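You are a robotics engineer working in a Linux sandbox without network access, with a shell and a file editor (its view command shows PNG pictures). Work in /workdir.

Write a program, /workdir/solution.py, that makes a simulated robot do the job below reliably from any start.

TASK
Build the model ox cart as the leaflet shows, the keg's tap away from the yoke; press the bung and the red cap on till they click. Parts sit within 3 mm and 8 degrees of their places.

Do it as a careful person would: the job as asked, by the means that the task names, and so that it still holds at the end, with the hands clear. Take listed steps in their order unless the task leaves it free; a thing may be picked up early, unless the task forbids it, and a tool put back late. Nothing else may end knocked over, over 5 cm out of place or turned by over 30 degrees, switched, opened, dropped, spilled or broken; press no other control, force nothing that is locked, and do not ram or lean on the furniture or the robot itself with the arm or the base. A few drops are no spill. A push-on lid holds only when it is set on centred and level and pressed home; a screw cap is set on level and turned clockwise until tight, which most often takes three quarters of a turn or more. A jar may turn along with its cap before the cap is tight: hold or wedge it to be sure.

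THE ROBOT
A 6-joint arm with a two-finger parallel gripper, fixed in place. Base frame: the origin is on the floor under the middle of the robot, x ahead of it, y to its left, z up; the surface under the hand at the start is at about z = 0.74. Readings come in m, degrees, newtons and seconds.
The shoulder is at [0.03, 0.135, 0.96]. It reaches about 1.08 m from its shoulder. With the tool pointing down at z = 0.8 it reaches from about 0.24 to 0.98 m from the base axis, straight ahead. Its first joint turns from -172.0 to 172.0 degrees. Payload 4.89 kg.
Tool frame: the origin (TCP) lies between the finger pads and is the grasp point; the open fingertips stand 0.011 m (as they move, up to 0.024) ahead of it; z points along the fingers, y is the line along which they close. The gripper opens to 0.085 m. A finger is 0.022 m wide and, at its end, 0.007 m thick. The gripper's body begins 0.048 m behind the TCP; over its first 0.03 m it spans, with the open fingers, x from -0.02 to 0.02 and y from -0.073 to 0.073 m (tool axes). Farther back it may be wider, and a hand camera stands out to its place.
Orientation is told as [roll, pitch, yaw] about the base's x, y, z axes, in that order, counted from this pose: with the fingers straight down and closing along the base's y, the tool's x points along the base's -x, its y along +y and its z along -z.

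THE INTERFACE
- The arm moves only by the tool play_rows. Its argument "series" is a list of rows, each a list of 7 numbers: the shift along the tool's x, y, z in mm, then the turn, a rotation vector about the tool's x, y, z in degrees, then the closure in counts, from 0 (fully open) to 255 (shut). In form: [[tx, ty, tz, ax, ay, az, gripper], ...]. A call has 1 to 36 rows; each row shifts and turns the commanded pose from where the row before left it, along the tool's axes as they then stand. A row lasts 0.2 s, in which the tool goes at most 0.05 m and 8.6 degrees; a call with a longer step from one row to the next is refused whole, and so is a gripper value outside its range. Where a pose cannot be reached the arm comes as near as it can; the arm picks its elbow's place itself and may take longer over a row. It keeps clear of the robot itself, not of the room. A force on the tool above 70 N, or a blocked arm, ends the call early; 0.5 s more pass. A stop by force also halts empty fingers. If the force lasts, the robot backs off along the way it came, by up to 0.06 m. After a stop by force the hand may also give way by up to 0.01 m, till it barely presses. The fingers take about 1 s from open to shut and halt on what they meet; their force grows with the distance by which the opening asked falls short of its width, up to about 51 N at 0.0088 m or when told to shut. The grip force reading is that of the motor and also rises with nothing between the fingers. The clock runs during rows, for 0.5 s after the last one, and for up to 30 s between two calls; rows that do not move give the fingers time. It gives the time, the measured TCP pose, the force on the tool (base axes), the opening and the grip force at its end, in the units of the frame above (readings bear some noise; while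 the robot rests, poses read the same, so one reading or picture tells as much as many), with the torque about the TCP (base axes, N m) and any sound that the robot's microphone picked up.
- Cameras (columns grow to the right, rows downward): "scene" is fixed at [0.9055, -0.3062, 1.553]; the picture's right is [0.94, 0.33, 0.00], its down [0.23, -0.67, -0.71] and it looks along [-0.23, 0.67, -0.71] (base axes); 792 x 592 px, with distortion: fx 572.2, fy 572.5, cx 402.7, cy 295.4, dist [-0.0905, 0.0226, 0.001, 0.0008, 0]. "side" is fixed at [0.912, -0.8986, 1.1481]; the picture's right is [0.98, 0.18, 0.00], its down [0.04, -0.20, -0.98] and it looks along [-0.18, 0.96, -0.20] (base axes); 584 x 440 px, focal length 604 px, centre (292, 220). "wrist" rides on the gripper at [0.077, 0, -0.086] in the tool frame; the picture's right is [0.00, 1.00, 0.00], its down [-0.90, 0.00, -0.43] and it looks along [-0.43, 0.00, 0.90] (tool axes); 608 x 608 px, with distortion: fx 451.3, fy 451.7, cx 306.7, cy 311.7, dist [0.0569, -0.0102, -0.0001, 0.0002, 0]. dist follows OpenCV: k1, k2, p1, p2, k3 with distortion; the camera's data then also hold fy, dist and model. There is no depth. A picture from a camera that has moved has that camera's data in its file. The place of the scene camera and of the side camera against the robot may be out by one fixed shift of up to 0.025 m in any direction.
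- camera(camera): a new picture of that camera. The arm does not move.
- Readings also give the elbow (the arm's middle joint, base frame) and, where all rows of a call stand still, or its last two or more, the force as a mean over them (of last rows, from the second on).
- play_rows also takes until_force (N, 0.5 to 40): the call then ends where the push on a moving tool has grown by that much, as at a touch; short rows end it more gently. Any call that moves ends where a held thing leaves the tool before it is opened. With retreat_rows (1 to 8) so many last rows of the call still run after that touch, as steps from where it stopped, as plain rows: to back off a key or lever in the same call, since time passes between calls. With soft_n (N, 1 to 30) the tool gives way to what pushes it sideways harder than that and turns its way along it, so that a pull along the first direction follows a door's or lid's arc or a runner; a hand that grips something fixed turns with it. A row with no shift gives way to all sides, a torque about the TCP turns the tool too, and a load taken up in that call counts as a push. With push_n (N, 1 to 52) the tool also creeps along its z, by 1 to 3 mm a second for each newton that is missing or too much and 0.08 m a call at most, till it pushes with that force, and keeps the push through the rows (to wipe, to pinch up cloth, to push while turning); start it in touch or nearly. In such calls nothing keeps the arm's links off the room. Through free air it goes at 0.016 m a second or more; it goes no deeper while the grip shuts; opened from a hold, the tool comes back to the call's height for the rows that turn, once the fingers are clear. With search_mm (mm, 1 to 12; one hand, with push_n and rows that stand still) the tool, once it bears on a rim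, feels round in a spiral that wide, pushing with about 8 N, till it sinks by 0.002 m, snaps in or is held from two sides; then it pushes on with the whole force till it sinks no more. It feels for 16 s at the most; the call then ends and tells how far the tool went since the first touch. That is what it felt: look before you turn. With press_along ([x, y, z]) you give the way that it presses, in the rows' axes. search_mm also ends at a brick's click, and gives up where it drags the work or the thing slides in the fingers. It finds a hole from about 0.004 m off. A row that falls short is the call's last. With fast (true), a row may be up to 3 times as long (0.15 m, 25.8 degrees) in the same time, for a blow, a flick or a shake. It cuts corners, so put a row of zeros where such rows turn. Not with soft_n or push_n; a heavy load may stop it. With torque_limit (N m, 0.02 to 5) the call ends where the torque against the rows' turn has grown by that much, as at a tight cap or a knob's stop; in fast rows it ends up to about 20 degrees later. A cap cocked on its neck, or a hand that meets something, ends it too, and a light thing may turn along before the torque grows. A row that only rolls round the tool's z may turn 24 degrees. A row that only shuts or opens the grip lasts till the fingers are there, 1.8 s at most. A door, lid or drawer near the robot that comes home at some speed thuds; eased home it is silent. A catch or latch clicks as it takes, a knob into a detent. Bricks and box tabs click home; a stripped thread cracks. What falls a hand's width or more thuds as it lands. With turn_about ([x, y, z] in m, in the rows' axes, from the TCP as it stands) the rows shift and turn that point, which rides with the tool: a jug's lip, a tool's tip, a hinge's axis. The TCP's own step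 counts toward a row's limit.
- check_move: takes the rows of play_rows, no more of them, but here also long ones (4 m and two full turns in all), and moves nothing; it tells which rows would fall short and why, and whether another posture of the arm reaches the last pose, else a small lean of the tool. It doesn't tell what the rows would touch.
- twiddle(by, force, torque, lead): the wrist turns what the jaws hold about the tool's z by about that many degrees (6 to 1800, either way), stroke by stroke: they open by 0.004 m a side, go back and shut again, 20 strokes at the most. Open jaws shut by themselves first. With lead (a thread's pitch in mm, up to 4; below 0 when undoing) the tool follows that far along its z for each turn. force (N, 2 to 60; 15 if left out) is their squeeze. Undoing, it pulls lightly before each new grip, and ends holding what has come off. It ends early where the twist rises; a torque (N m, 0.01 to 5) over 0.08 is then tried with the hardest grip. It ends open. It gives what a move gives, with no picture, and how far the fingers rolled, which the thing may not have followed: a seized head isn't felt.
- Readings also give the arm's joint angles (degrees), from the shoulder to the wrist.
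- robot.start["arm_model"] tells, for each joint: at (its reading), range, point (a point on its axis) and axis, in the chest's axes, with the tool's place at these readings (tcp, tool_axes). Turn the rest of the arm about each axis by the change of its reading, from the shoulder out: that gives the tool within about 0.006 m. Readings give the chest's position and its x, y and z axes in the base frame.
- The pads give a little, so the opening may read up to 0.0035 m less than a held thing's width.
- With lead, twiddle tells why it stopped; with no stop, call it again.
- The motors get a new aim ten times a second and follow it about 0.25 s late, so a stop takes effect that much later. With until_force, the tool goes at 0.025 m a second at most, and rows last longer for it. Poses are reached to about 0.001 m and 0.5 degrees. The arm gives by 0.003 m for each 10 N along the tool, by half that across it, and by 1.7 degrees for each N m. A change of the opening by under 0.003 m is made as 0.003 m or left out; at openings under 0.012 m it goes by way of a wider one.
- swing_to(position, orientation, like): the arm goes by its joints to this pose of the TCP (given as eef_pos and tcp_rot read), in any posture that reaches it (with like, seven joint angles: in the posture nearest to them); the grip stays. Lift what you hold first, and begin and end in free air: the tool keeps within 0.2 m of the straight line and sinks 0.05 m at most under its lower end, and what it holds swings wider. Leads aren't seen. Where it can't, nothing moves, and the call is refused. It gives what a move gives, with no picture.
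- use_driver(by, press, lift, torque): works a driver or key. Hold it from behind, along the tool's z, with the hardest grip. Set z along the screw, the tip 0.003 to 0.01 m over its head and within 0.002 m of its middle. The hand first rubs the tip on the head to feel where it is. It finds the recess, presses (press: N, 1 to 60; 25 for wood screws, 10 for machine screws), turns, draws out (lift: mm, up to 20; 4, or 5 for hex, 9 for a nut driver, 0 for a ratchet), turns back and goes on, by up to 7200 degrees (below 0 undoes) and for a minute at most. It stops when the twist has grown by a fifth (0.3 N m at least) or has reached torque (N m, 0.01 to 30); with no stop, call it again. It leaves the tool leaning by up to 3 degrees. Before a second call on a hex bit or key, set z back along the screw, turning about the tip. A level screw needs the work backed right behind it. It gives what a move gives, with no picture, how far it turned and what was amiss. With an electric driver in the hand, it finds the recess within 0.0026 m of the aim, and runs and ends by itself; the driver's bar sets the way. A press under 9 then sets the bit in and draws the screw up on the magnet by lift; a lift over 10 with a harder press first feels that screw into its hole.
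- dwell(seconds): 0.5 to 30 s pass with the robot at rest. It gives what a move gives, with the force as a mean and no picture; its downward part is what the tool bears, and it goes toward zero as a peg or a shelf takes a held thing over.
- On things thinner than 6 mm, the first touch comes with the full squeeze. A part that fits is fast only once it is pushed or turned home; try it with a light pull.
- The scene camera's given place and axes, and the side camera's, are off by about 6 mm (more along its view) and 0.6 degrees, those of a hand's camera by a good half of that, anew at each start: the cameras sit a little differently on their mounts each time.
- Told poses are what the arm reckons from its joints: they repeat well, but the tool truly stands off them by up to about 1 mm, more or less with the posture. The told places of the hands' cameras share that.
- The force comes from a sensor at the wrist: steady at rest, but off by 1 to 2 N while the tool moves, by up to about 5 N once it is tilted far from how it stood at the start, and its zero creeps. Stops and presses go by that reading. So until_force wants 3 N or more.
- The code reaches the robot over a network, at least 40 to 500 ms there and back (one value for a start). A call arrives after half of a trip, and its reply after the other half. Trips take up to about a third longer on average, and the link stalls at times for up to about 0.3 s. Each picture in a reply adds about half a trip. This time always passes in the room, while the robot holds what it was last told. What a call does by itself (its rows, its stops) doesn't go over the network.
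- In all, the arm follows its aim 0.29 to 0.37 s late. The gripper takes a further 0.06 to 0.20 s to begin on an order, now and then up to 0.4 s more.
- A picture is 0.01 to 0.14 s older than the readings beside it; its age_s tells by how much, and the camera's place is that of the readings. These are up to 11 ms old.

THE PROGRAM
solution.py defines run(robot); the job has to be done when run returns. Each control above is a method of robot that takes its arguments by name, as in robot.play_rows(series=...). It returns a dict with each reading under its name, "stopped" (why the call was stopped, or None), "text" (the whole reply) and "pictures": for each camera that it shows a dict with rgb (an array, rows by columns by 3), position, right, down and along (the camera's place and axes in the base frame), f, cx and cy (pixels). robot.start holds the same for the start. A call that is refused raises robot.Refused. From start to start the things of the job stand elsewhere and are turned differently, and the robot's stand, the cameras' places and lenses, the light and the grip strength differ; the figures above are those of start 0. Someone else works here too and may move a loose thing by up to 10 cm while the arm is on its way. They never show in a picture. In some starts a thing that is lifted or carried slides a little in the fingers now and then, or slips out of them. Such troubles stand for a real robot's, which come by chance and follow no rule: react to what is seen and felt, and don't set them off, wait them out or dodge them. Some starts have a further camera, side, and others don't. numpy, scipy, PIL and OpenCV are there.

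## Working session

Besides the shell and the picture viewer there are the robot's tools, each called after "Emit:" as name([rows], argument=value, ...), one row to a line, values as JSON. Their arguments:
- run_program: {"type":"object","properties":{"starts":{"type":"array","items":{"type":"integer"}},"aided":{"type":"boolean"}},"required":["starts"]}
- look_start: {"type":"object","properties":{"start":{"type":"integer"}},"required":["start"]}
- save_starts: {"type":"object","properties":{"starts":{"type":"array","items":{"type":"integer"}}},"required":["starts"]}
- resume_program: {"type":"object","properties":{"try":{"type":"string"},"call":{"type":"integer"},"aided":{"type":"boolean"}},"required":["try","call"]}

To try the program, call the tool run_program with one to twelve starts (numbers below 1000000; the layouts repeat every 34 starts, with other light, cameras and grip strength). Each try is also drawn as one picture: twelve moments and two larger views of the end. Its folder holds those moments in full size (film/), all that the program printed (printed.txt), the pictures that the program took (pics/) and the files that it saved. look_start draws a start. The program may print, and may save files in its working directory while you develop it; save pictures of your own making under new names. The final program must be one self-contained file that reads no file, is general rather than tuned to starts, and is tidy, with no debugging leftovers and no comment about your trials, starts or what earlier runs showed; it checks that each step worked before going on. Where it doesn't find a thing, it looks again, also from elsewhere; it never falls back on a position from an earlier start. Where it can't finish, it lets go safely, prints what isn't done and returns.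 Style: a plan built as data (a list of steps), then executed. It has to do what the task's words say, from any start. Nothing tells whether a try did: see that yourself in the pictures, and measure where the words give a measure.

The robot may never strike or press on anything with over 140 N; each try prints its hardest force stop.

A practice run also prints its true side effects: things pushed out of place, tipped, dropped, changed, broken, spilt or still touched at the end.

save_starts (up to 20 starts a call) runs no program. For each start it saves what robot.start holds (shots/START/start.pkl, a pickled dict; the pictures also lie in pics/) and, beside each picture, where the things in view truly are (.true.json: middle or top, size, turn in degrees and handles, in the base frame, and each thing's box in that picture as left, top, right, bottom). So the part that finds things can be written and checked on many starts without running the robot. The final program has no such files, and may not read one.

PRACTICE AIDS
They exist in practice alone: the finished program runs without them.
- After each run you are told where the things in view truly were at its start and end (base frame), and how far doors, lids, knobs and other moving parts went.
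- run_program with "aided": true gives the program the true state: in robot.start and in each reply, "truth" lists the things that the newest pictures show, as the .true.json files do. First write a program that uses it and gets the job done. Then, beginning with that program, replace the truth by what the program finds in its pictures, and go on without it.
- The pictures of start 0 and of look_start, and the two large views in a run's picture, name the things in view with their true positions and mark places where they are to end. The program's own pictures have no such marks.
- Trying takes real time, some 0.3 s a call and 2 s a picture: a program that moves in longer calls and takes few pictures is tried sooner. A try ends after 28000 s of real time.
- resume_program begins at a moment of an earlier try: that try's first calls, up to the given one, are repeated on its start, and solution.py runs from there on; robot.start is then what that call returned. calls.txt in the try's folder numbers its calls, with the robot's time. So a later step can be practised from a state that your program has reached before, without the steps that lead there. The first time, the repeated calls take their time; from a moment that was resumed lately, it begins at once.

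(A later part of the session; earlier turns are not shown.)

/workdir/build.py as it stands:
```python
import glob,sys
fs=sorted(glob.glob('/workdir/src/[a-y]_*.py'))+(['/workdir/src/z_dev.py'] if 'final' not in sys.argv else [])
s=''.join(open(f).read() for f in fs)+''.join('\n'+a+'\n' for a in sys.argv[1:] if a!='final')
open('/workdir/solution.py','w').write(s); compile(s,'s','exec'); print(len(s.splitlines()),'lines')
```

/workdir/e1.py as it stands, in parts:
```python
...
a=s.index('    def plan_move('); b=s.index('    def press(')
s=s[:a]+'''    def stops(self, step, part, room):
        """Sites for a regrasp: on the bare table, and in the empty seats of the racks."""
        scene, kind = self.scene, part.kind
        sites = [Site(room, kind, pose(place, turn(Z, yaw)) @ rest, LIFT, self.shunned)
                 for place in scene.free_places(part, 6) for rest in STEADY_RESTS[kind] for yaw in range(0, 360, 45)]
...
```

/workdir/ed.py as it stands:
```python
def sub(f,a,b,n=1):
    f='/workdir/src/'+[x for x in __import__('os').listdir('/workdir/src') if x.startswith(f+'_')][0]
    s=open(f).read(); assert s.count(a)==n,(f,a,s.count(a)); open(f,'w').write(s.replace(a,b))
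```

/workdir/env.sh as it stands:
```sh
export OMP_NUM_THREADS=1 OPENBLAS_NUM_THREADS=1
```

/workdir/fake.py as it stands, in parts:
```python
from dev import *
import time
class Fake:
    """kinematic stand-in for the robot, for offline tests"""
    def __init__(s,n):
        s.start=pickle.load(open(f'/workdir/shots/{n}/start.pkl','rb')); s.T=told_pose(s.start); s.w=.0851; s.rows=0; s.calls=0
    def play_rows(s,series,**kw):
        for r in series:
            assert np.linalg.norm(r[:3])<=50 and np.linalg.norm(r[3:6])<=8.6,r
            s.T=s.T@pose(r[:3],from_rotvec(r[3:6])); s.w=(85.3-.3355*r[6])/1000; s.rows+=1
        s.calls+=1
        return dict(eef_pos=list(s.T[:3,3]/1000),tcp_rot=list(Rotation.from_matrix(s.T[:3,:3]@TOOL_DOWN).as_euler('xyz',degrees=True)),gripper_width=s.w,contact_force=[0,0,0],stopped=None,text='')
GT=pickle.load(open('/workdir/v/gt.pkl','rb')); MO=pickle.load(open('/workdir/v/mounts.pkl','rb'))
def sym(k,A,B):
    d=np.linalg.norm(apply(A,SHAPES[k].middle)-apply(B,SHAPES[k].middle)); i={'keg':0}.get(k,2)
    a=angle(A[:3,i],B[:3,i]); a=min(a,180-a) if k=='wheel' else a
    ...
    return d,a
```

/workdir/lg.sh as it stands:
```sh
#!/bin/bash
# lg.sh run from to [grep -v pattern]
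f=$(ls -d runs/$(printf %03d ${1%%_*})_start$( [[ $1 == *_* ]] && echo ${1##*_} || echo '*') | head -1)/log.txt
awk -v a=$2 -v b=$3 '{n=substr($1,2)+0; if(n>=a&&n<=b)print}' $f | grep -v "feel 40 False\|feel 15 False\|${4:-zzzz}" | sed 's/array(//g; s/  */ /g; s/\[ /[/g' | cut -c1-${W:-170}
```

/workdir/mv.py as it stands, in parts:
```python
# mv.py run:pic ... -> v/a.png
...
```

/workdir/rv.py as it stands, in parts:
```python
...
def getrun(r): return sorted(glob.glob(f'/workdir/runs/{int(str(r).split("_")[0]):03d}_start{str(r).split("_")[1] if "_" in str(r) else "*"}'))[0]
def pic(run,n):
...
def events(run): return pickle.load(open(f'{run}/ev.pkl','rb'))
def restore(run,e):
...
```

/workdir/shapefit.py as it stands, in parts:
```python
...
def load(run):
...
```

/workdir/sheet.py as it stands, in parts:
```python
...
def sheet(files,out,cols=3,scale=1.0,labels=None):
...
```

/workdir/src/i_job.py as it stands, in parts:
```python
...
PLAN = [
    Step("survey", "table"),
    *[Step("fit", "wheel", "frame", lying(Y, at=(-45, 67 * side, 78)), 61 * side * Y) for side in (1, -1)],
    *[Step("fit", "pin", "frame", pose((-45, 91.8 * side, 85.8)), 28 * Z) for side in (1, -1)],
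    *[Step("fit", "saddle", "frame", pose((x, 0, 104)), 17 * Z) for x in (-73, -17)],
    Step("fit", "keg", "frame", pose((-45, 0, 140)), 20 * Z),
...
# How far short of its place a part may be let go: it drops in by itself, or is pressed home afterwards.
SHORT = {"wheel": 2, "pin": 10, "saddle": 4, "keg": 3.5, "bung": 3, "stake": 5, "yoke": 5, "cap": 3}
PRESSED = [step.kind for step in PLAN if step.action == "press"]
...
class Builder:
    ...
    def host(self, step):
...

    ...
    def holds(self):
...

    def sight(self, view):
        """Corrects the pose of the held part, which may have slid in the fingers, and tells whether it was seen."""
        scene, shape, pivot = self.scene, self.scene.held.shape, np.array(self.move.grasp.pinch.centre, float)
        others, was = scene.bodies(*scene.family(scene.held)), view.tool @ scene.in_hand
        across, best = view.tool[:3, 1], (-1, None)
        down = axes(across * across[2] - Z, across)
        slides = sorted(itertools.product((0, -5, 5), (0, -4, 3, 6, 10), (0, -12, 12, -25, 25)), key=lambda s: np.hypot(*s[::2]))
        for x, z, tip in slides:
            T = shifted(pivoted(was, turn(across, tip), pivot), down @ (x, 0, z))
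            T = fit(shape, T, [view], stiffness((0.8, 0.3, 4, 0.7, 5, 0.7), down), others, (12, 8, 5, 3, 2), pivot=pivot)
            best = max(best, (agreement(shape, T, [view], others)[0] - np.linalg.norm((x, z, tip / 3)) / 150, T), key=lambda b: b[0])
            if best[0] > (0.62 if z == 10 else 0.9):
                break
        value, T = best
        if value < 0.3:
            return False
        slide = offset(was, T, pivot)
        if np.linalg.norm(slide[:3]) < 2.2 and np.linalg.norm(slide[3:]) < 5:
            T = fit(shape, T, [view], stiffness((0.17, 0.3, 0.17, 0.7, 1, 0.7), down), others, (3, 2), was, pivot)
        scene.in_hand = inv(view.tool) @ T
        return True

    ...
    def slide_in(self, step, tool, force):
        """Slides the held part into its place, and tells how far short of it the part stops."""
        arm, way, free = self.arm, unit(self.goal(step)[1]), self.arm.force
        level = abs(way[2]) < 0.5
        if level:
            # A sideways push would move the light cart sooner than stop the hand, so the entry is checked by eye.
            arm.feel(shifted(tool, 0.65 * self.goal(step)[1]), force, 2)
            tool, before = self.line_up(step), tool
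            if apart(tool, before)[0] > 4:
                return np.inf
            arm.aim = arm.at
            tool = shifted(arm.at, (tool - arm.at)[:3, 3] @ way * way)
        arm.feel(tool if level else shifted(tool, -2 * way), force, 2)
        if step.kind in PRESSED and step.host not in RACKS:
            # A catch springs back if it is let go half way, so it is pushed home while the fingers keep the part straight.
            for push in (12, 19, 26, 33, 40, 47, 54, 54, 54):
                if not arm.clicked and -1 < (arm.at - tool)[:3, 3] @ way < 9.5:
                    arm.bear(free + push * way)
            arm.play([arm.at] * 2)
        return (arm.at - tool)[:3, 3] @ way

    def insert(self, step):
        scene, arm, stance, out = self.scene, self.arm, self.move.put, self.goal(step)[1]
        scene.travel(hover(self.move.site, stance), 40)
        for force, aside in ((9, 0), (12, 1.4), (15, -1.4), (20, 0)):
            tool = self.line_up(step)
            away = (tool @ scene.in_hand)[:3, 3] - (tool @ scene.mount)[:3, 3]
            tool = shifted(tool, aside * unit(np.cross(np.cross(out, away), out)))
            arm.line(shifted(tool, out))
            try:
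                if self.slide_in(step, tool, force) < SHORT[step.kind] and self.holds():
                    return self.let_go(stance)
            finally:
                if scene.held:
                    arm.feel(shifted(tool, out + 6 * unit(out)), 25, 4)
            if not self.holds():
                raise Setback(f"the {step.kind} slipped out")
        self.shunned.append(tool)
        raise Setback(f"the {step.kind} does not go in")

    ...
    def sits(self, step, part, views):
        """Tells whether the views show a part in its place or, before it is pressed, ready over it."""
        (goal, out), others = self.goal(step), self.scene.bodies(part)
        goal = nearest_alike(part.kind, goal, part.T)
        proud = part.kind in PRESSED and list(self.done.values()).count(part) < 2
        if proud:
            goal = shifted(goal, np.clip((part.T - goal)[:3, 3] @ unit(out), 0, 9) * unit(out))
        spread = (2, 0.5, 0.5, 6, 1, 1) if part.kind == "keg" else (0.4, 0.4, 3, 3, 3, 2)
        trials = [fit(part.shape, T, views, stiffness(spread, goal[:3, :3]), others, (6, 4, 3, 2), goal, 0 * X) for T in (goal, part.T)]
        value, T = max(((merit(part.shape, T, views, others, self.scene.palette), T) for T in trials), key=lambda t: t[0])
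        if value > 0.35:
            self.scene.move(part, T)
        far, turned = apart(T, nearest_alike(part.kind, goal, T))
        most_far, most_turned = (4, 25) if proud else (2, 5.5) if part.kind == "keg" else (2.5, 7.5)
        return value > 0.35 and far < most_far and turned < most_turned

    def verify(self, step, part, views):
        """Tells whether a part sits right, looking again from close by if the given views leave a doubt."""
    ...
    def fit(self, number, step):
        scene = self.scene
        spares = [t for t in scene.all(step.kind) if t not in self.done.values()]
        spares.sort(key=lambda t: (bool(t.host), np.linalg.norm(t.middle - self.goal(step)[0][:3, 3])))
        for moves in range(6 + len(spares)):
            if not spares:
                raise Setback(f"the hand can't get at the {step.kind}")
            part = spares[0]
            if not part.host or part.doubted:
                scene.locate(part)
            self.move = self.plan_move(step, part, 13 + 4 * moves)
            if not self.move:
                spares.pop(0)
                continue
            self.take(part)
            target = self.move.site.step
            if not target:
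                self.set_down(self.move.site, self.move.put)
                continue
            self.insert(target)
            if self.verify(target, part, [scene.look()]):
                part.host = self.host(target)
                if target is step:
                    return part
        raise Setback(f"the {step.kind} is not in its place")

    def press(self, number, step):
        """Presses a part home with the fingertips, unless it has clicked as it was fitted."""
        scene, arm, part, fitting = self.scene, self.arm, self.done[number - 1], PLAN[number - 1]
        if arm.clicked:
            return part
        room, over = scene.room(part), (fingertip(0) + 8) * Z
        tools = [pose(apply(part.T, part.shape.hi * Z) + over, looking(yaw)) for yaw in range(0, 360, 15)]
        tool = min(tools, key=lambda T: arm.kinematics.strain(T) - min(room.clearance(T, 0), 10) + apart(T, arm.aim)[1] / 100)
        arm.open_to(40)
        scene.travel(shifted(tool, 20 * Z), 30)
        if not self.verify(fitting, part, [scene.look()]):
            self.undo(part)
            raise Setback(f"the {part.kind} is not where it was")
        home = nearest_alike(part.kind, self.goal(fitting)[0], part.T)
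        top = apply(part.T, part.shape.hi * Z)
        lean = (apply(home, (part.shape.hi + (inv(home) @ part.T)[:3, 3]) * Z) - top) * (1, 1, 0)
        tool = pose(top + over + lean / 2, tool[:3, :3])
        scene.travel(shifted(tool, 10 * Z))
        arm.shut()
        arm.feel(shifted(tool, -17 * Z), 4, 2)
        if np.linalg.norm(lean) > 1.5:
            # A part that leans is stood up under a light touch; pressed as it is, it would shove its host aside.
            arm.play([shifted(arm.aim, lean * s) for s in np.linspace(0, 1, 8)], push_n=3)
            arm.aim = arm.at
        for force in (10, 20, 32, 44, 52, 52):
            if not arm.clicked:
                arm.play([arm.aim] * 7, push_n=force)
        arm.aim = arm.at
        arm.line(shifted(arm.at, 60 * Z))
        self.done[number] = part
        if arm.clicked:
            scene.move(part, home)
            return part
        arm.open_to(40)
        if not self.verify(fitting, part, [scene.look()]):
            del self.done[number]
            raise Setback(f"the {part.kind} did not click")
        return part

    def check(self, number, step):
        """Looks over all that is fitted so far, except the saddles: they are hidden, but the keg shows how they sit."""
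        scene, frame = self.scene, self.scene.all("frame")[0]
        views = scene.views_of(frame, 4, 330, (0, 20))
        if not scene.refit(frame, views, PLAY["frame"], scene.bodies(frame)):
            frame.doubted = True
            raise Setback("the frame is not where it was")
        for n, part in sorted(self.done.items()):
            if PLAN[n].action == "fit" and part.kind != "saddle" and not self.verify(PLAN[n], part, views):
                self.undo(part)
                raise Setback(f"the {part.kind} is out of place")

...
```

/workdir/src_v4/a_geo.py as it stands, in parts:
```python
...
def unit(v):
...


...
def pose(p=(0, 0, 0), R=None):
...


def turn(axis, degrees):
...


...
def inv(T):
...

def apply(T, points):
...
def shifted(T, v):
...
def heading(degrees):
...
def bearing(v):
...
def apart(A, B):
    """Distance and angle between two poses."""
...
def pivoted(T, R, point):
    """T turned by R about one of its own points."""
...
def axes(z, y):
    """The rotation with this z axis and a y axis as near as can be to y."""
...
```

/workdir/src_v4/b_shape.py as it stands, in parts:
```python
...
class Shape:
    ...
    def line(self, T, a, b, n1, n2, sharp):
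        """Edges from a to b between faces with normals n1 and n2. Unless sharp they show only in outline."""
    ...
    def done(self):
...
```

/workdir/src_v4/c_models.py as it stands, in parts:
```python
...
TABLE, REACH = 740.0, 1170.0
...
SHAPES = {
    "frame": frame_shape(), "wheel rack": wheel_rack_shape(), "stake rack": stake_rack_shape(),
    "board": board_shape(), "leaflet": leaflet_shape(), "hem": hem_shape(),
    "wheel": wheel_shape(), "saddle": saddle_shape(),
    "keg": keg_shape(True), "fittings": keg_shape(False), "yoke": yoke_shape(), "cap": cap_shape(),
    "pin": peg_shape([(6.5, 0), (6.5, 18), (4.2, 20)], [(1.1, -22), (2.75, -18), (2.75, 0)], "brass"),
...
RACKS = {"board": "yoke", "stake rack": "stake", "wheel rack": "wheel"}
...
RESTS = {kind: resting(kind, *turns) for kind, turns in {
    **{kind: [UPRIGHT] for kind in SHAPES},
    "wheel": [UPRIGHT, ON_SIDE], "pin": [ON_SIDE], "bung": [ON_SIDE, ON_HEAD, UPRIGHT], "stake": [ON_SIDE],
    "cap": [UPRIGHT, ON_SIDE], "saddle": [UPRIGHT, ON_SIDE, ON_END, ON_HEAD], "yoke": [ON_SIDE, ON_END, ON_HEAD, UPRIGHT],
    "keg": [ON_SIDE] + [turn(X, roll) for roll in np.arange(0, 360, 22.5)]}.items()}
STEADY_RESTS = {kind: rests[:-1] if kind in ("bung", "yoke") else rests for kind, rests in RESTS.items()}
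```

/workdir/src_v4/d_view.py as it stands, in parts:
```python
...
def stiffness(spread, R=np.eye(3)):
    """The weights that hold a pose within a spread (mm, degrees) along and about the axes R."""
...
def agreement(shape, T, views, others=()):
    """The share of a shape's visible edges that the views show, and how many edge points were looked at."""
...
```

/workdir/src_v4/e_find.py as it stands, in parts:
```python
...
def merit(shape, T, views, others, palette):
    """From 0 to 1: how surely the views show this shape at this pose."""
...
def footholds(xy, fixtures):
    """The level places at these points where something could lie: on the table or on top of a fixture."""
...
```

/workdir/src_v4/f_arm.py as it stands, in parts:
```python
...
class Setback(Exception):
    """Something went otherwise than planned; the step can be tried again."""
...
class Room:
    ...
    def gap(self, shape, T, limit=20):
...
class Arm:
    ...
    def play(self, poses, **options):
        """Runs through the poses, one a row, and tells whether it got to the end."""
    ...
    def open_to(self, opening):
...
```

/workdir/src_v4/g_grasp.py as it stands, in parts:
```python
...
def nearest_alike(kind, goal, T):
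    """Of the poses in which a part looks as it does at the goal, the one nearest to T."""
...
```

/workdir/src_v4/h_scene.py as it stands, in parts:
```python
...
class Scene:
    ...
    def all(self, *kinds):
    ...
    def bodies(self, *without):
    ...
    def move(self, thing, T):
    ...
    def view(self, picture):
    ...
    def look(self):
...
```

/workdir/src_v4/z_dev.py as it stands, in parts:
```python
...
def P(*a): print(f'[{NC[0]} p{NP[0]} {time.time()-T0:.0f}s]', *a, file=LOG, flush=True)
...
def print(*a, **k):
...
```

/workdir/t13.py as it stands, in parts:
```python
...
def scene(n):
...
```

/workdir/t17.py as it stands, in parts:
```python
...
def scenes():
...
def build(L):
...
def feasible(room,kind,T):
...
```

View /workdir/v/a.png

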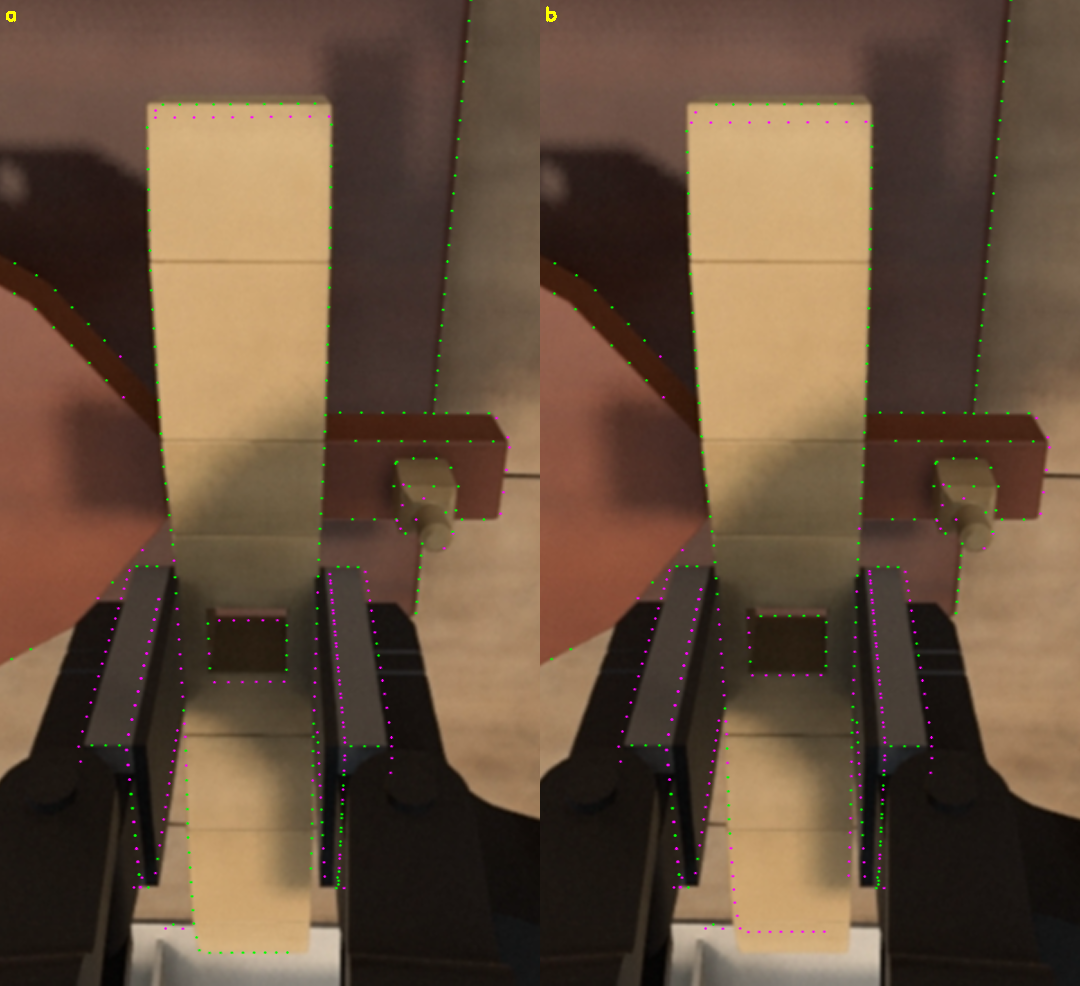

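```bash
cd /workdir && . ./env.sh && python - <<'E'
from ed import sub
sub('i','''        slides = sorted(itertools.product((0, -5, 5), (0, -4, 3, 6, 10), (0, -12, 12, -25, 25)), key=lambda s: np.hypot(*s[::2]))
        for x, z, tip in slides:
            T = shifted(pivoted(was, turn(across, tip), pivot), down @ (x, 0, z))
            T = fit(shape, T, [view], stiffness((0.8, 0.3, 4, 0.7, 5, 0.7), down), others, (12, 8, 5, 3, 2), pivot=pivot)
            best = max(best, (agreement(shape, T, [view], others)[0] - np.linalg.norm((x, z, tip / 3)) / 150, T), key=lambda b: b[0])
            if best[0] > (0.62 if z == 10 else 0.9):
                break
        value, T = best
''','''        for x, tip in sorted(itertools.product((0, -5, 5), (0, -12, 12, -25, 25)), key=np.linalg.norm):
            for z in (0, 3, -4, 8):
                T = shifted(pivoted(was, turn(across, tip), pivot), down @ (x, 0, z))
                T = fit(shape, T, [view], stiffness((0.8, 0.3, 4, 0.7, 5, 0.7), down), others, (12, 8, 5, 3, 2), pivot=pivot)
                trials.append((agreement(shape, T, [view], others)[0] - np.linalg.norm((x, z, tip / 3)) / 150, T))
            value, T = max(trials, key=lambda t: t[0])
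            if value > 0.62:
                break
''')
sub('i','across, best = view.tool[:3, 1], (-1, None)','across, trials = view.tool[:3, 1], []')
sub('i','''"bung": 3, "stake": 5, "yoke": 5, "cap": 3}''','''"bung": 5, "stake": 5, "yoke": 5, "cap": 5}''')
sub('i','''            arm.play([arm.at] * 2)
        return (arm.at - tool)[:3, 3] @ way
''','''            arm.play([arm.at] * 2)
        return (arm.at - tool)[:3, 3] @ way

    def caught(self, step):
        """Tells whether the part that was taken last has clicked home. From then on it must not be pulled."""
        return step.kind in PRESSED and step.host not in RACKS and self.arm.clicked
''')
sub('i','''                if self.slide_in(step, tool, force) < SHORT[step.kind] and self.holds():
''','''                if self.slide_in(step, tool, force) < SHORT[step.kind] and self.holds() or self.caught(step):
''')
sub('i','''        """Tells whether the views show a part in its place or, before it is pressed, ready over it."""
        (goal, out), others = self.goal(step), self.scene.bodies(part)
        goal = nearest_alike(part.kind, goal, part.T)
        proud = part.kind in PRESSED and list(self.done.values()).count(part) < 2
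        if proud:
            goal = shifted(goal, np.clip((part.T - goal)[:3, 3] @ unit(out), 0, 9) * unit(out))
        spread = (2, 0.5, 0.5, 6, 1, 1) if part.kind == "keg" else (0.4, 0.4, 3, 3, 3, 2)
        trials = [fit(part.shape, T, views, stiffness(spread, goal[:3, :3]), others, (6, 4, 3, 2), goal, 0 * X) for T in (goal, part.T)]
        value, T = max(((merit(part.shape, T, views, others, self.scene.palette), T) for T in trials), key=lambda t: t[0])
        if value > 0.35:
            self.scene.move(part, T)
        far, turned = apart(T, nearest_alike(part.kind, goal, T))
''','''        """Tells whether the views show a part in its place or, if it is yet to be pressed, ready over it."""
        (home, out), others, proud = self.goal(step), self.scene.bodies(part), part.kind in PRESSED
        home, trials = nearest_alike(part.kind, home, part.T), []
        stiff = stiffness((2, 0.5, 0.5, 6, 1, 1) if part.kind == "keg" else (0.4, 0.4, 3, 3, 3, 2), home[:3, :3])
        for goal in [shifted(home, up * unit(out)) for up in ((0, 4, 8) if proud else [0])]:
            for start in (goal, part.T):
                T = fit(part.shape, start, views, stiff, others, (6, 4, 3, 2), goal, 0 * X)
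                trials.append((merit(part.shape, T, views, others, self.scene.palette), T, goal))
        value, T, goal = max(trials, key=lambda t: t[0])
        if value > 0.35:
            self.scene.move(part, T)
        far, turned = apart(T, nearest_alike(part.kind, goal, T))
''')
sub('i','''            if self.verify(target, part, [scene.look()]):
                part.host''','''            if self.caught(target) or self.verify(target, part, [scene.look()]):
                part.host''')
sub('i','''        if arm.clicked:
            return part
        room, over''','''        if self.caught(fitting):
            return part
        room, over''')
sub('i','''        self.done[number] = part
        if arm.clicked:
            scene.move(part, home)
            return part
        arm.open_to(40)
        if not self.verify(fitting, part, [scene.look()]):
            del self.done[number]
            raise Setback(f"the {part.kind} did not click")
        return part
''','''        arm.open_to(40)
        if not (self.caught(fitting) or self.verify(fitting, part, [scene.look()]) and apart(part.T, home)[0] < 2):
            raise Setback(f"the {part.kind} did not click")
        scene.move(part, home)
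        return part
''')
sub('i','''        """Looks over all that is fitted so far, except the saddles: they are hidden, but the keg shows how they sit."""''','''        """Looks over what is fitted so far and has not clicked. The saddles are hidden, but the keg shows how they sit."""''')
sub('i','''            if PLAN[n].action == "fit" and part.kind != "saddle" and not self.verify(PLAN[n], part, views):''','''            if PLAN[n].action == "fit" and part.kind not in ("saddle", *PRESSED) and not self.verify(PLAN[n], part, views):''')
E
python build.py; cat t21.py | head -30; W=140 ./lg.sh 17_4 0 9999 | grep "PRINT\|take\|spot pin" | head -40;  W=140 ./lg.sh 17_11 0 9999 | grep "PRINT\|take\|spot pin" | head -24
```

```text
2095 lines
from t18 import *
S=dict(scenes()); ims=[]
for name in sys.argv[1:]:
    b,sc=build(S[name]); t=sc.all('frame')[0]; im=top(sc,t,half=560,s=0.55); c=t.middle[:2]
    for p in sc.free_places(sc.all('pin')[0],6): cv2.circle(im,tuple((((p[:2]-c)*(1,-1)+560)*0.55).astype(int)),4,(0,160,0),-1)
    ims.append(im)
sheet(ims,'v/a.png',2,1,sys.argv[1:])
[27 p13 46s] spot full stake rack 13 0.85 [327. 795. 740.]
[36 p17 166s] spot pin 17 0.8 [488. 905. 746.]
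[36 p17 176s] spot pin 17 0.72 [275. 489. 746.]
[36 p17 213s] survey [73.92 0.73 -85.01] [1.05 -0.12 -0.03] [('frame', [544.0, 487.0]), ('board', [790.0, 248.0]), ('stake rack', [351.0, 76
[36 p17 215s] take wheel [346.53 633.33 805.43] cost 0.3 tilt 0 0 ((0, 44, 0), [0., 0., 1.]), 12) open 23 23
[54 p21 279s] take wheel [285.66 587.83 805.4 ] cost 0.3 tilt 0 0 ((0, 44, 0), [0., 0., 1.]), 12) open 23 23
[77 p27 334s] spot pin 2 0.92 [1.1 -0.52 0.06 -0.13 -0.21 1.98]
[77 p27 337s] take pin [275.59 487.76 746.32] cost 0.0 tilt 0 0 ((0, 0, 9.5), [0., 1., 0.]), 13) open 24 24
[96 p31 387s] spot pin 2 0.84 [-4.72 0.3 -1.17 0.1 -172.17 -0.53]
[96 p31 388s] take pin [545.2 275.63 745.2 ] cost 11.8 tilt 60 30 ((0, 0, 9.5), [0., 1., 0.]), 13) open 24 24
[105 p32 413s] PRINT fit pin: the arm was stopped on its way
[112 p34 424s] spot pin 2 0.69 [-62.52 -21.78 14.9 -0.72 0.14 129.15]
[116 p36 433s] spot pin 2 0.53 [-0.42 -1.05 1.27 -9.55 14.26 -0.52]
[120 p38 463s] spot pin 2 0.82 [-0.24 -0.28 -0.23 0.41 0.08 -1.99]
[120 p38 466s] take pin [487.65 903.54 746.02] cost 7.5 tilt 30 30 ((0, 0, 9.5), [0., 1., 0.]), 13) open 24 24
[129 p39 486s] PRINT fit pin: the arm was stopped on its way
[158 p52 532s] spot pin 13 0.75 [-8.88 50.51 -0.16 -0.45 -0.41 -73.78]
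[162 p54 541s] spot pin 2 0.56 [-0.4 0.9 -1.17 9.97 -13.71 -0.64]
[166 p56 567s] spot pin 2 0.87 [0.28 0.02 0. 0.14 0.26 0.51]
[166 p56 569s] take pin [472.98 940.56 746.28] cost 14.0 tilt 30 30 ((0, 0, 9.5), [0. , 0.91, -0.42]), 19) open 30 30
[185 p59 615s] spot pin 2 0.89 [3.48 2.19 -0.5 -96.07 152.07 0.28]
[185 p59 617s] take pin [604.44 702.42 745.57] cost 0.0 tilt 0 0 ((0, 0, 9.5), [0., 1., 0.]), 13) open 24 24
[205 p63 665s] spot pin 2 0.92 [0.02 -0.44 0.57 0.23 -0.02 0.27]
[205 p63 667s] take pin [550.39 274.09 746.19] cost 11.9 tilt 60 30 ((0, 0, 9.5), [0., 1., 0.]), 13) open 24 24
[226 p68 713s] spot pin 2 0.55 [0.3 -0.64 0.66 8.65 -10.01 0.59]
[226 p68 732s] PRINT fit pin: the hand can't get at the pin
[232 p70 748s] spot pin 2 0.63 [0.13 0.25 -0.09 -0.29 -0.3 -0.21]
[232 p70 758s] PRINT fit pin: the hand can't get at the pin
[264 p85 814s] spot pin 2 0.61 [-0.2 -0.38 0.14 -0.38 -0.27 -0.9 ]
[264 p85 825s] PRINT fit pin: the hand can't get at the pin
[270 p87 843s] spot pin 2 0.54 [0.11 0.61 -0.11 0.26 0.22 1.92]
[270 p87 852s] PRINT fit pin: the hand can't get at the pin
[276 p89 868s] spot pin 2 0.61 [-0.04 -0.26 0.28 -8.35 10.25 -1.52]
[276 p89 879s] PRINT fit pin: the hand can't get at the pin
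[308 p104 934s] spot pin 2 0.55 [0.02 0.27 -0.28 10.24 -11.29 0.64]
[308 p104 945s] PRINT fit pin: the hand can't get at the pin
[314 p106 957s] spot pin 2 0.62 [0.18 -0.43 0.41 -10.27 11.26 0.3 ]
[314 p106 968s] PRINT fit pin: the hand can't get at the pin
[320 p108 980s] spot pin 2 0.52 [-0.17 -0.05 -0.28 0. 0. -1.5 ]
[320 p108 991s] PRINT fit pin: the hand can't get at the pin
[27 p13 53s] spot full stake rack 13 0.93 [390. 772. 740.]
[36 p17 226s] spot pin 17 0.9 [267. 478. 747.]
[36 p17 239s] spot pin 17 0.84 [297. 894. 746.]
[36 p17 261s] survey [76.99 1.83 -83.68] [0.83 0.4 0.26] [('frame', [478.0, 432.0]), ('board', [777.0, 282.0]), ('stake rack', [415.0, 747.0
[36 p17 262s] take wheel [272.59 580.61 805.62] cost 0.3 tilt 0 0 ((0, 44, 0), [0., 0., 1.]), 12) open 23 23
[55 p21 345s] take wheel [313.58 644.6 805.65] cost 0.3 tilt 0 0 ((0, 44, 0), [0., 0., 1.]), 12) open 23 23
[78 p27 409s] spot pin 2 0.94 [0.09 0.02 -0.42 -0.17 0.02 -0.07]
[78 p27 411s] take pin [266.74 478.53 746.1 ] cost 12.2 tilt 38 52 ((0, 0, 16), [0., 1., 0.]), 13) open 24 24
[81 p28 420s] PRINT fit pin: the pin is not where it was
[87 p30 431s] spot pin 2 0.85 [113.3 1.21 -0.04 81.1 160.3 -0.96]
[91 p32 440s] spot pin 2 0.85 [-0.17 -0.25 0.3 0.52 0.21 0.68]
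[96 p34 462s] spot pin 2 0.9 [0.23 0.09 -0.34 -0.06 0.08 0.56]
[96 p34 465s] take pin [296.72 893.08 746.06] cost 3.2 tilt 15 15 ((0, 0, 9.5), [0., 1., 0.]), 13) open 24 24
[117 p38 523s] spot pin 2 0.95 [-1.75 -1.99 0.84 -0.16 0.17 0.43]
[117 p38 523s] take pin [673.51 422.37 746.28] cost 10.1 tilt 53 37 ((0, 0, 14.5), [0., 1., 0.]), 13) open 24 24
[139 p43 580s] spot pin 2 0.85 [0.32 -0.06 -0.26 -0.19 0.17 -0.21]
[139 p43 584s] PRINT fit pin: the hand can't get at the pin
[145 p45 600s] spot pin 2 0.83 [-0.17 0.2 -0.06 0.09 -0.16 -0.17]
[145 p45 603s] PRINT fit pin: the hand can't get at the pin
[178 p60 658s] spot pin 2 0.84 [0.24 -0.26 -0.11 -0.36 0.27 -0.05]
[178 p60 662s] PRINT fit pin: the hand can't get at the pin
[184 p62 675s] spot pin 2 0.82 [-0.2 0.07 0.06 -0.44 0.05 -0.06]
[184 p62 680s] PRINT fit pin: the hand can't get at the pin
[190 p64 699s] spot pin 2 0.84 [0.12 0.02 0.11 0.94 -0.04 0.13]
```

```bash
cd /workdir && . ./env.sh && S=0.9 C=2 python mv.py 17_4:67 17_4:68 17_11:42 17_11:43; cat > t33.py <<'E'
from rv import *
for r,n in (('17_4',68),('17_11',43)):
    run=getrun(r); e=[e for e in events(run) if e['pic']==n][-1]; b,sc=restore(run,e); F=sc.all('frame')[0].T
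    p=[t for t in sc.all('pin') if t not in b.done.values()][0]; L=inv(F)@p.T
    print(r,'frame',F[:3,3],bearing(F[:3,0]),'pin origin',L[:3,3],'axis',L[:3,2]); 
    tr=[t for t in pic(run,n)['truth'] if t['name']=='linchpin']; print([(apply(inv(F),1000*np.array(t['centre'])),t.get('tilt')) for t in tr])
    print([(t.kind,apply(inv(F),t.middle).round()) for t in sc.things if not t.host])
E
python t33.py
```

```text
17_4 frame [544.19 485.09 739.18] -43.37899873636658 pin origin [ 25.57 -30.5   22.19] axis [-0.99  0.15  0.  ]
[(array([ 26.64, -30.03,  23.75]), 90), (array([-45.63,  92.76,  86.09]), 5)]
[('frame', array([ 0.,  0., 63.])), ('board', array([341.,  -4.,  26.])), ('stake rack', array([-335.,   74.,   14.])), ('wheel rack', array([-252.,  -65.,   14.])), ('leaflet', array([-185.,  409.,  138.])), ('leaflet', array([286., 299., 138.])), ('keg', array([287., -55.,  47.])), ('saddle', array([ 319., -174.,   16.])), ('saddle', array([  84., -200.,   16.])), ('pin', array([ 27., -31.,  22.])), ('bung', array([365., 137.,  10.])), ('cap', array([ 247., -154.,   10.]))]
17_11 frame [478.06 431.75 739.99] -125.48027496150918 pin origin [  18.99 -107.19    6.4 ] axis [ 0.98 -0.19  0.  ]
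[(array([  18.44, -107.27,    7.05]), 90), (array([-44.35,  91.13,  84.99]), 4)]
[('frame', array([-0.,  0., 63.])), ('board', array([-52., 331.,  25.])), ('stake rack', array([-221., -234.,   14.])), ('wheel rack', array([ -40., -256.,   14.])), ('leaflet', array([-505.,  -54.,  136.])), ('leaflet', array([-348.,  390.,  136.])), ('keg', array([ 29., 550.,  28.])), ('saddle', array([ 90., 282.,  16.])), ('saddle', array([-219.,   -1.,   16.])), ('pin', array([  18., -107.,    6.])), ('bung', array([116., 197.,   9.])), ('cap', array([-174.,  371.,   10.]))]
```

View /workdir/v/a.png

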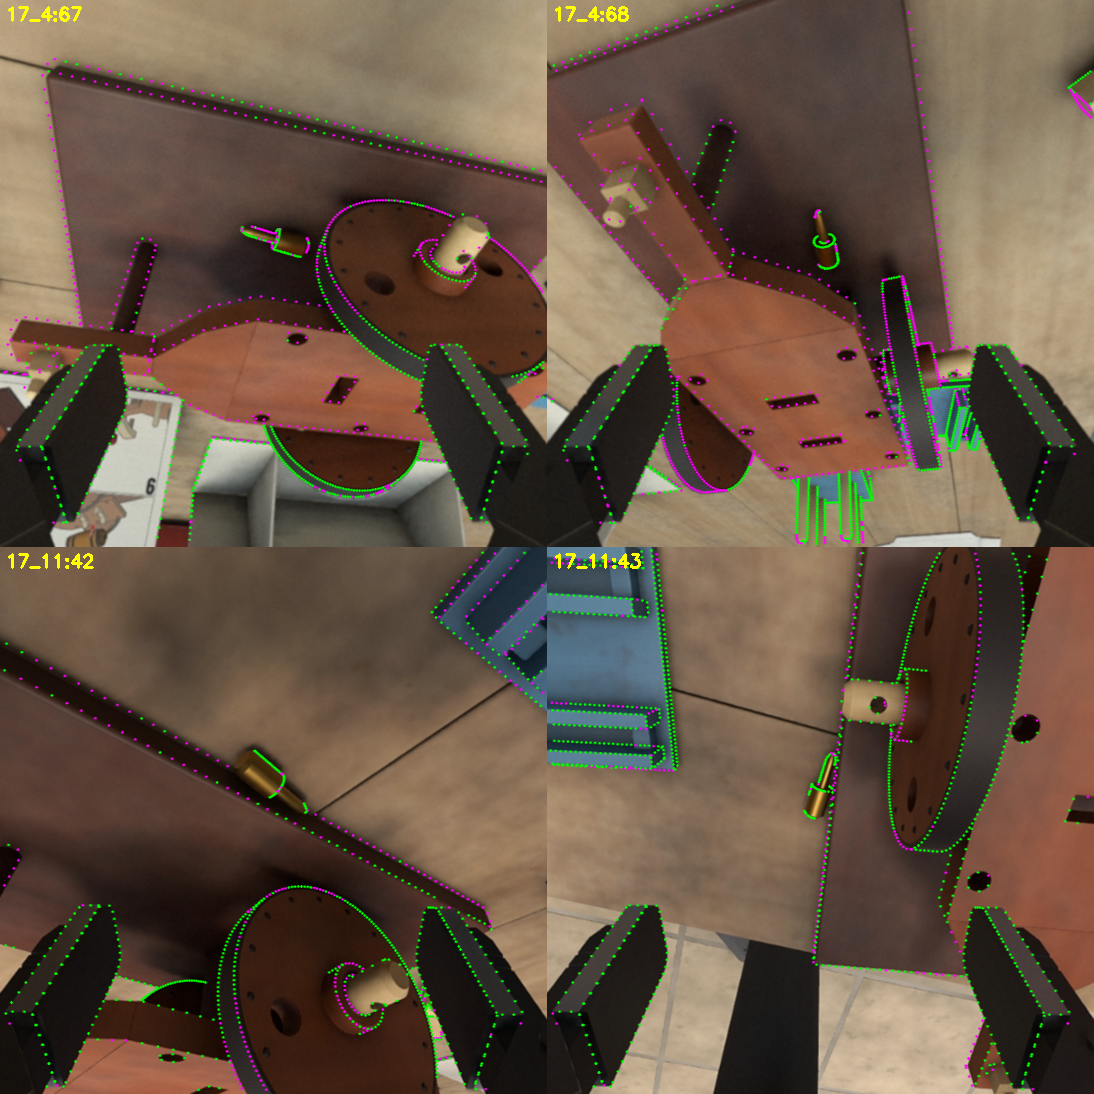

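```bash
cd /workdir && . ./env.sh && cat t29.py t18.py dev.py; grep -H "left the tool" runs/*/log.txt | cut -c1-60 | wc -l; for f in runs/01[1-7]*/log.txt; do awk -v f=${f:5:12} '/\] take /{t=$5; c=substr($1,2)} /left the tool/{print f, t, substr($1,2)-c, $6,$7,$8,$9}' $f; done
```

```text
from t17 import *
S=scenes(); rng=np.random.default_rng(1); tl=lambda T:angle(T[:3,2],-Z)
import solution as S_
CNT=[0]; _sg=S_.shared_grasp
def sg(*a): CNT[0]+=1; return _sg(*a)
S_.shared_grasp=sg
for kind in sys.argv[2:]:
  for ri,rest in enumerate(RESTS[kind][:4]):
    out=[]; t0=time.time()
    for name,L in S[:int(sys.argv[1])]:
        b,sc=build(L); sc.mount=pose((77,0,-86),axes((-.43,0,.9),(-.9,0,-.43)))
        for number,step in enumerate(PLAN):
            if step.action!='fit': continue
            sp=[t for t in sc.all(step.kind) if t not in b.done.values()]; part=sp[0]
            if step.kind==kind and (kind!='stake' or len(sp)==2): break
            part.T=b.goal(step)[0]; part.host=b.host(step); b.done[number]=part
        while 1:
            T=pose(rng.uniform(600,850)*heading(rng.uniform(15,70))+TABLE*Z,turn(Z,rng.uniform(0,360)))@rest
            if sc.room(part).gap(part.shape,T)>10: part.T,part.host=T,None; break
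        msg=''
        for k in range(7):
            CNT[0]=0; mv=b.plan_move(step,part,13+4*k); tg=mv and mv.site.step
            if not mv: pickle.dump((name,number,[(t.kind,t.T,sc.things.index(t.host) if t.host else None) for t in sc.things],sc.things.index(part)),open(f'v/none_{kind}_{name}.pkl','wb'))
            if not mv: msg+=f' NONE[{CNT[0]},s{len(b.shunned)},{part.middle[:2].round()}]'+('' if feasible(sc.room(part),kind,part.T) else '(no take)'); break
            msg+=f' {mv.cost:.0f}'+'r'*mv.grasp.pinch.rough; part.T=mv.put.tool@inv(mv.grasp.T); part.host=None
            if tg:
                if tg is step: break
                part.host=b.host(tg); msg+='SEAT'
        else: msg+=' LOOP'
        out.append(msg)
    print(kind,ri,';'.join(out),round(time.time()-t0),flush=True)
from t17 import *
def top(sc,t,T=None,half=130,s=2.0):
    im=np.full((int(2*half*s),)*2+(3,),255,'u1'); T=t.T if T is None else T; c=apply(T,t.shape.middle)[:2]
    items=[(so@U[:3,:3].T+U[:3,3],u is t) for u in sc.things for U in [T if u is t else u.T] for so in u.shape.solids]
    for P,me in sorted(items,key=lambda i:(i[1],i[0][:,2].max())):
        uv=((P[:,:2]-c)*(1,-1)+half)*s; h=P[:,2].max()-TABLE; g=int(max(0,230-h*1.5))
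        hull=cv2.convexHull(uv.astype('i4')); cv2.fillConvexPoly(im,hull,(0,0,255) if me else (g,g,g)); cv2.polylines(im,[hull],True,(0,0,0))
    d=-unit(c)*(1,-1)*60; o=np.array([half*s]*2); cv2.arrowedLine(im,tuple((o+d/2).astype(int)),tuple((o+d*1.5).astype(int)),(255,0,0),1)
    return im
if __name__=='__main__':
    S=dict(scenes()); ims=[]; names=[]
    for name in ('old7','old29'):
        b,sc=build(S[name]); ims.append(top(sc,sc.all('bung')[0])); names.append(name)
    for name,i,T in pickle.load(open('v/fails.pkl','rb'))[:4]:
        b,sc=build(S[name]); ims.append(top(sc,sc.things[i],T)); names.append(name)
    sheet(ims,'v/a.png',3,1,names)
import pickle,glob,json,sys,os
for f in sorted(glob.glob('/workdir/src/[a-y]_*.py')): exec(compile(open(f).read(),f,'exec'))
from sheet import sheet
np.set_printoptions(precision=2,suppress=True,linewidth=200)
16
012_start24/ pin 8 in row 9: the
012_start3/l keg 9 in row 7: the
012_start7/l pin 9 in row 5: the
013_start17/ yoke 10 in row 13: the
013_start3/l yoke 11 in row 14: the
013_start9/l keg 10 in row 8: the
013_start9/l keg 12 in row 5: the
016_start17/ yoke 9 in row 7: the
016_start17/ yoke 29 in row 19: the
016_start21/ bung 9 in row 19: the
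017_start12/ bung 8 in row 20: the
017_start14/ cap 18 in row 24: the
017_start4/l pin 9 in row 19: the
017_start4/l pin 9 in row 5: the
```

```bash
cd /workdir && . ./env.sh && cat t17.py | head -30; for f in runs/01[1-7]*/log.txt; do awk -v f=${f:5:12} '/\] take /{k=$5; c=substr($1,2); n++; first=1; tot=0} /left the tool/{print f, k, "take#" n, "call+" substr($1,2)-c}' $f; done; d=runs/017_start4; grep -n "" $d/calls.txt | sed -n '98,106p;123,130p' | cut -c1-200
```

```text
from rv import *
def scenes():
    out=[]
    for run in sorted(glob.glob('/workdir/runs/01[0-2]_start*')):
        if os.path.exists(run+'/pal.pkl') and os.path.getsize(run+'/ev.pkl'):
            e=[e for e in events(run) if e['tag']=='survey'][0]; out.append((run[14:],e['things']))
    for n in (2,13): out.append((f'old{n}',pickle.load(open(f'v/scene{n}.pkl','rb'))))
    return out
def build(L):
    b=Builder(Fake(0)); sc=b.scene; sc.things=[Thing(k,T) for k,T,h in L]
    for t,(k,T,h) in zip(sc.things,L): t.host=sc.things[h] if h is not None else None
    sc.laid_out=sc.bodies()
    return b,sc
def feasible(room,kind,T):
    s=Site(room,kind,T); G,_,c=grasps(kind); tot=c+s.least
    for n in np.argsort(tot):
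        if not np.isfinite(tot[n]): break
        st=s.stance(n,G[n].pinch.width)
        if st: return G[n].cost+st.cost
if __name__=='__main__':
    rng=np.random.default_rng(0); stat={}; fails=[]
    for name,L in scenes():
        b,sc=build(L)
        for t in sc.things:
            if t.kind not in sys.argv[2:] or t.T[2,3]<700: continue
            room=sc.room(t); low=apply(t.T,t.shape.corners)[:,2].min()
            T=shifted(t.T,max(0,TABLE-low)*Z); c=feasible(room,t.kind,T)
            if c is None or c>9: print(name,t.kind,t.middle.round(),c)
            k=0
            while k<int(sys.argv[1]):
012_start24/ pin take#7 call+8
012_start3/l keg take#8 call+9
012_start7/l pin take#3 call+9
013_start17/ yoke take#21 call+10
013_start3/l yoke take#19 call+11
013_start9/l keg take#9 call+10
013_start9/l keg take#9 call+12
016_start17/ yoke take#5 call+9
016_start17/ yoke take#6 call+29
016_start21/ bung take#6 call+9
017_start12/ bung take#9 call+8
017_start14/ cap take#18 call+18
017_start4/l pin take#4 call+9
017_start4/l pin take#5 call+9
98:98 262.6 s play_rows
99:99 262.6 s camera
100:100 264.7 s play_rows
101:101 265.9 s play_rows
102:102 270.3 s play_rows
103:103 272.1 s play_rows
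104:104 274.6 s play_rows
105:105 279.2 s play_rows
106:106 280.6 s play_rows
123:123 330.9 s camera
124:124 332.8 s play_rows
125:125 334.0 s play_rows
126:126 338.4 s play_rows
127:127 340.1 s play_rows
128:128 342.7 s play_rows
129:129 344.5 s play_rows
130:130 345.9 s play_rows
```

```bash
cd /workdir && . ./env.sh && cat > t34.py <<'E'
# random fallen / moved poses; which have no grasp at all. Saves the cases to v/cases.pkl
from t17 import *
S=scenes(); rng=np.random.default_rng(2); cases=[]
def stage(L,kind,nth):
    b,sc=build(L); sc.mount=pose((77,0,-86),axes((-.43,0,.9),(-.9,0,-.43)))
    for number,step in enumerate(PLAN):
        if step.action!='fit': continue
        part=[t for t in sc.all(step.kind) if t not in b.done.values()][0]
        if step.kind==kind:
            if nth==0: return b,sc,step,part
            nth-=1
        part.T=b.goal(step)[0]; part.host=b.host(step); b.done[number]=part
N={'wheel':2,'pin':2,'saddle':2,'keg':1,'bung':1,'stake':6,'yoke':1,'cap':1}
if __name__=='__main__':
  for kind in N:
    for mode in ('drop','moved'):
        n=bad=0; t0=time.time()
        for name,L in S:
          for rep in range(int(sys.argv[1])):
            nth=rng.integers(N[kind]); b,sc,step,part=stage(L,kind,nth)
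            if part.T[2,3]<700: continue
            room=sc.room(part); fx=[(t.shape,t.T) for t in sc.all('frame',*RACKS)]
            for _ in range(200):
                if mode=='drop':
                    c=b.goal(step)[0][:3,3]+130*np.sqrt(rng.uniform())*heading(rng.uniform(0,360)); R=RESTS[kind][rng.integers(len(RESTS[kind])) if kind=='keg' else rng.integers(len(STEADY_RESTS[kind]))]
                    if kind=='wheel': R=RESTS[kind][0]
                else: c=part.middle+rng.uniform(30,110)*heading(rng.uniform(0,360)); R=RESTS[kind][0]
                Ts=[pose(p+0.1*Z,turn(Z,rng.uniform(0,360)))@R for p in footholds(c[None,:2],fx) if p[2]<TABLE+50]
                if Ts and room.gap(part.shape,shifted(Ts[0],2.5*Z))>1.5 and 480<np.linalg.norm(c[:2])<1080: break
            else: continue
            T=Ts[0]; n+=1
            if not feasible(room,kind,T): bad+=1; cases.append((name,kind,nth,mode,T))
        print(kind,mode,n,bad,round(time.time()-t0),flush=True)
  pickle.dump(cases,open('v/cases.pkl','wb'))
E
timeout 570 python t34.py 2
```

```text
wheel drop 30 3 3
wheel moved 30 0 1
pin drop 30 13 127
pin moved 30 0 2
saddle drop 30 17 15
saddle moved 30 0 1
keg drop 30 12 36
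keg moved 30 0 1
bung drop 30 14 183
bung moved 30 0 5
stake drop 30 14 94
stake moved 30 1 3
yoke drop 30 5 4
yoke moved 29 2 1
```

```bash
cd /workdir && . ./env.sh && sed -i 's/^  pickle.dump(cases/        pickle.dump(cases/' t34.py && cat > t35.py <<'E'
from t34 import *
C=pickle.load(open('v/cases.pkl','rb')); SD=dict(S); s=1.5; ims=[]; names=[]
for kind in sys.argv[1:]:
    im=np.full((int(330*s),int(400*s),3),255,'u1'); uv=lambda P:((P[:,:2]*(1,-1)+(200,165))*s).astype('i4')
    for so in SHAPES['frame'].solids: cv2.polylines(im,[cv2.convexHull(uv(so))],True,(150,150,150))
    for st in PLAN[1:3]:
        for so in SHAPES['wheel'].solids: cv2.polylines(im,[cv2.convexHull(uv(apply(st.place,so)))],True,(150,150,150))
    for i,(name,k,nth,mode,T) in enumerate(C):
        if k!=kind or mode!='drop': continue
        F=[T for k,T,h in SD[name] if k=='frame'][0]; L=inv(F)@T
        for so in SHAPES[k].solids: cv2.polylines(im,[cv2.convexHull(uv(apply(L,so)))],True,(0,0,255))
        o=uv(L[None,:3,3])[0]; cv2.putText(im,str(i),tuple(o+8),0,.45,(255,0,0)); d=-unit(F[:3,3]*(1,1,0))@F[:3,:3]
        cv2.line(im,tuple(o),tuple(uv((L[:3,3]+d*25)[None])[0]),(0,160,0))
    ims.append(im); names.append(kind)
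sheet(ims,'v/a.png',2,1,names)
E
(timeout 1500 python t34.py 2 > v/t34.txt 2>&1 &) ; sleep 575; cat v/t34.txt
```

```text
wheel drop 30 3 3
wheel moved 30 0 1
pin drop 30 13 135
pin moved 30 0 3
saddle drop 30 17 16
saddle moved 30 0 1
keg drop 30 12 39
keg moved 30 0 1
bung drop 30 14 187
bung moved 30 0 4
stake drop 30 14 82
stake moved 30 1 3
yoke drop 30 5 3
yoke moved 29 2 1
```

```bash
cd /workdir && . ./env.sh; cat v/t34.txt; pgrep -af t34; ls -la v/cases.pkl; python t35.py pin bung saddle stake keg yoke
```

```text
wheel drop 30 3 3
wheel moved 30 0 1
pin drop 30 13 135
pin moved 30 0 3
saddle drop 30 17 16
saddle moved 30 0 1
keg drop 30 12 39
keg moved 30 0 1
bung drop 30 14 187
bung moved 30 0 4
stake drop 30 14 82
stake moved 30 1 3
yoke drop 30 5 3
yoke moved 29 2 1
cap drop 28 9 99
cap moved 28 1 10
-rw-r--r-- 1 agent agent 17696 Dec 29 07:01 v/cases.pkl
```

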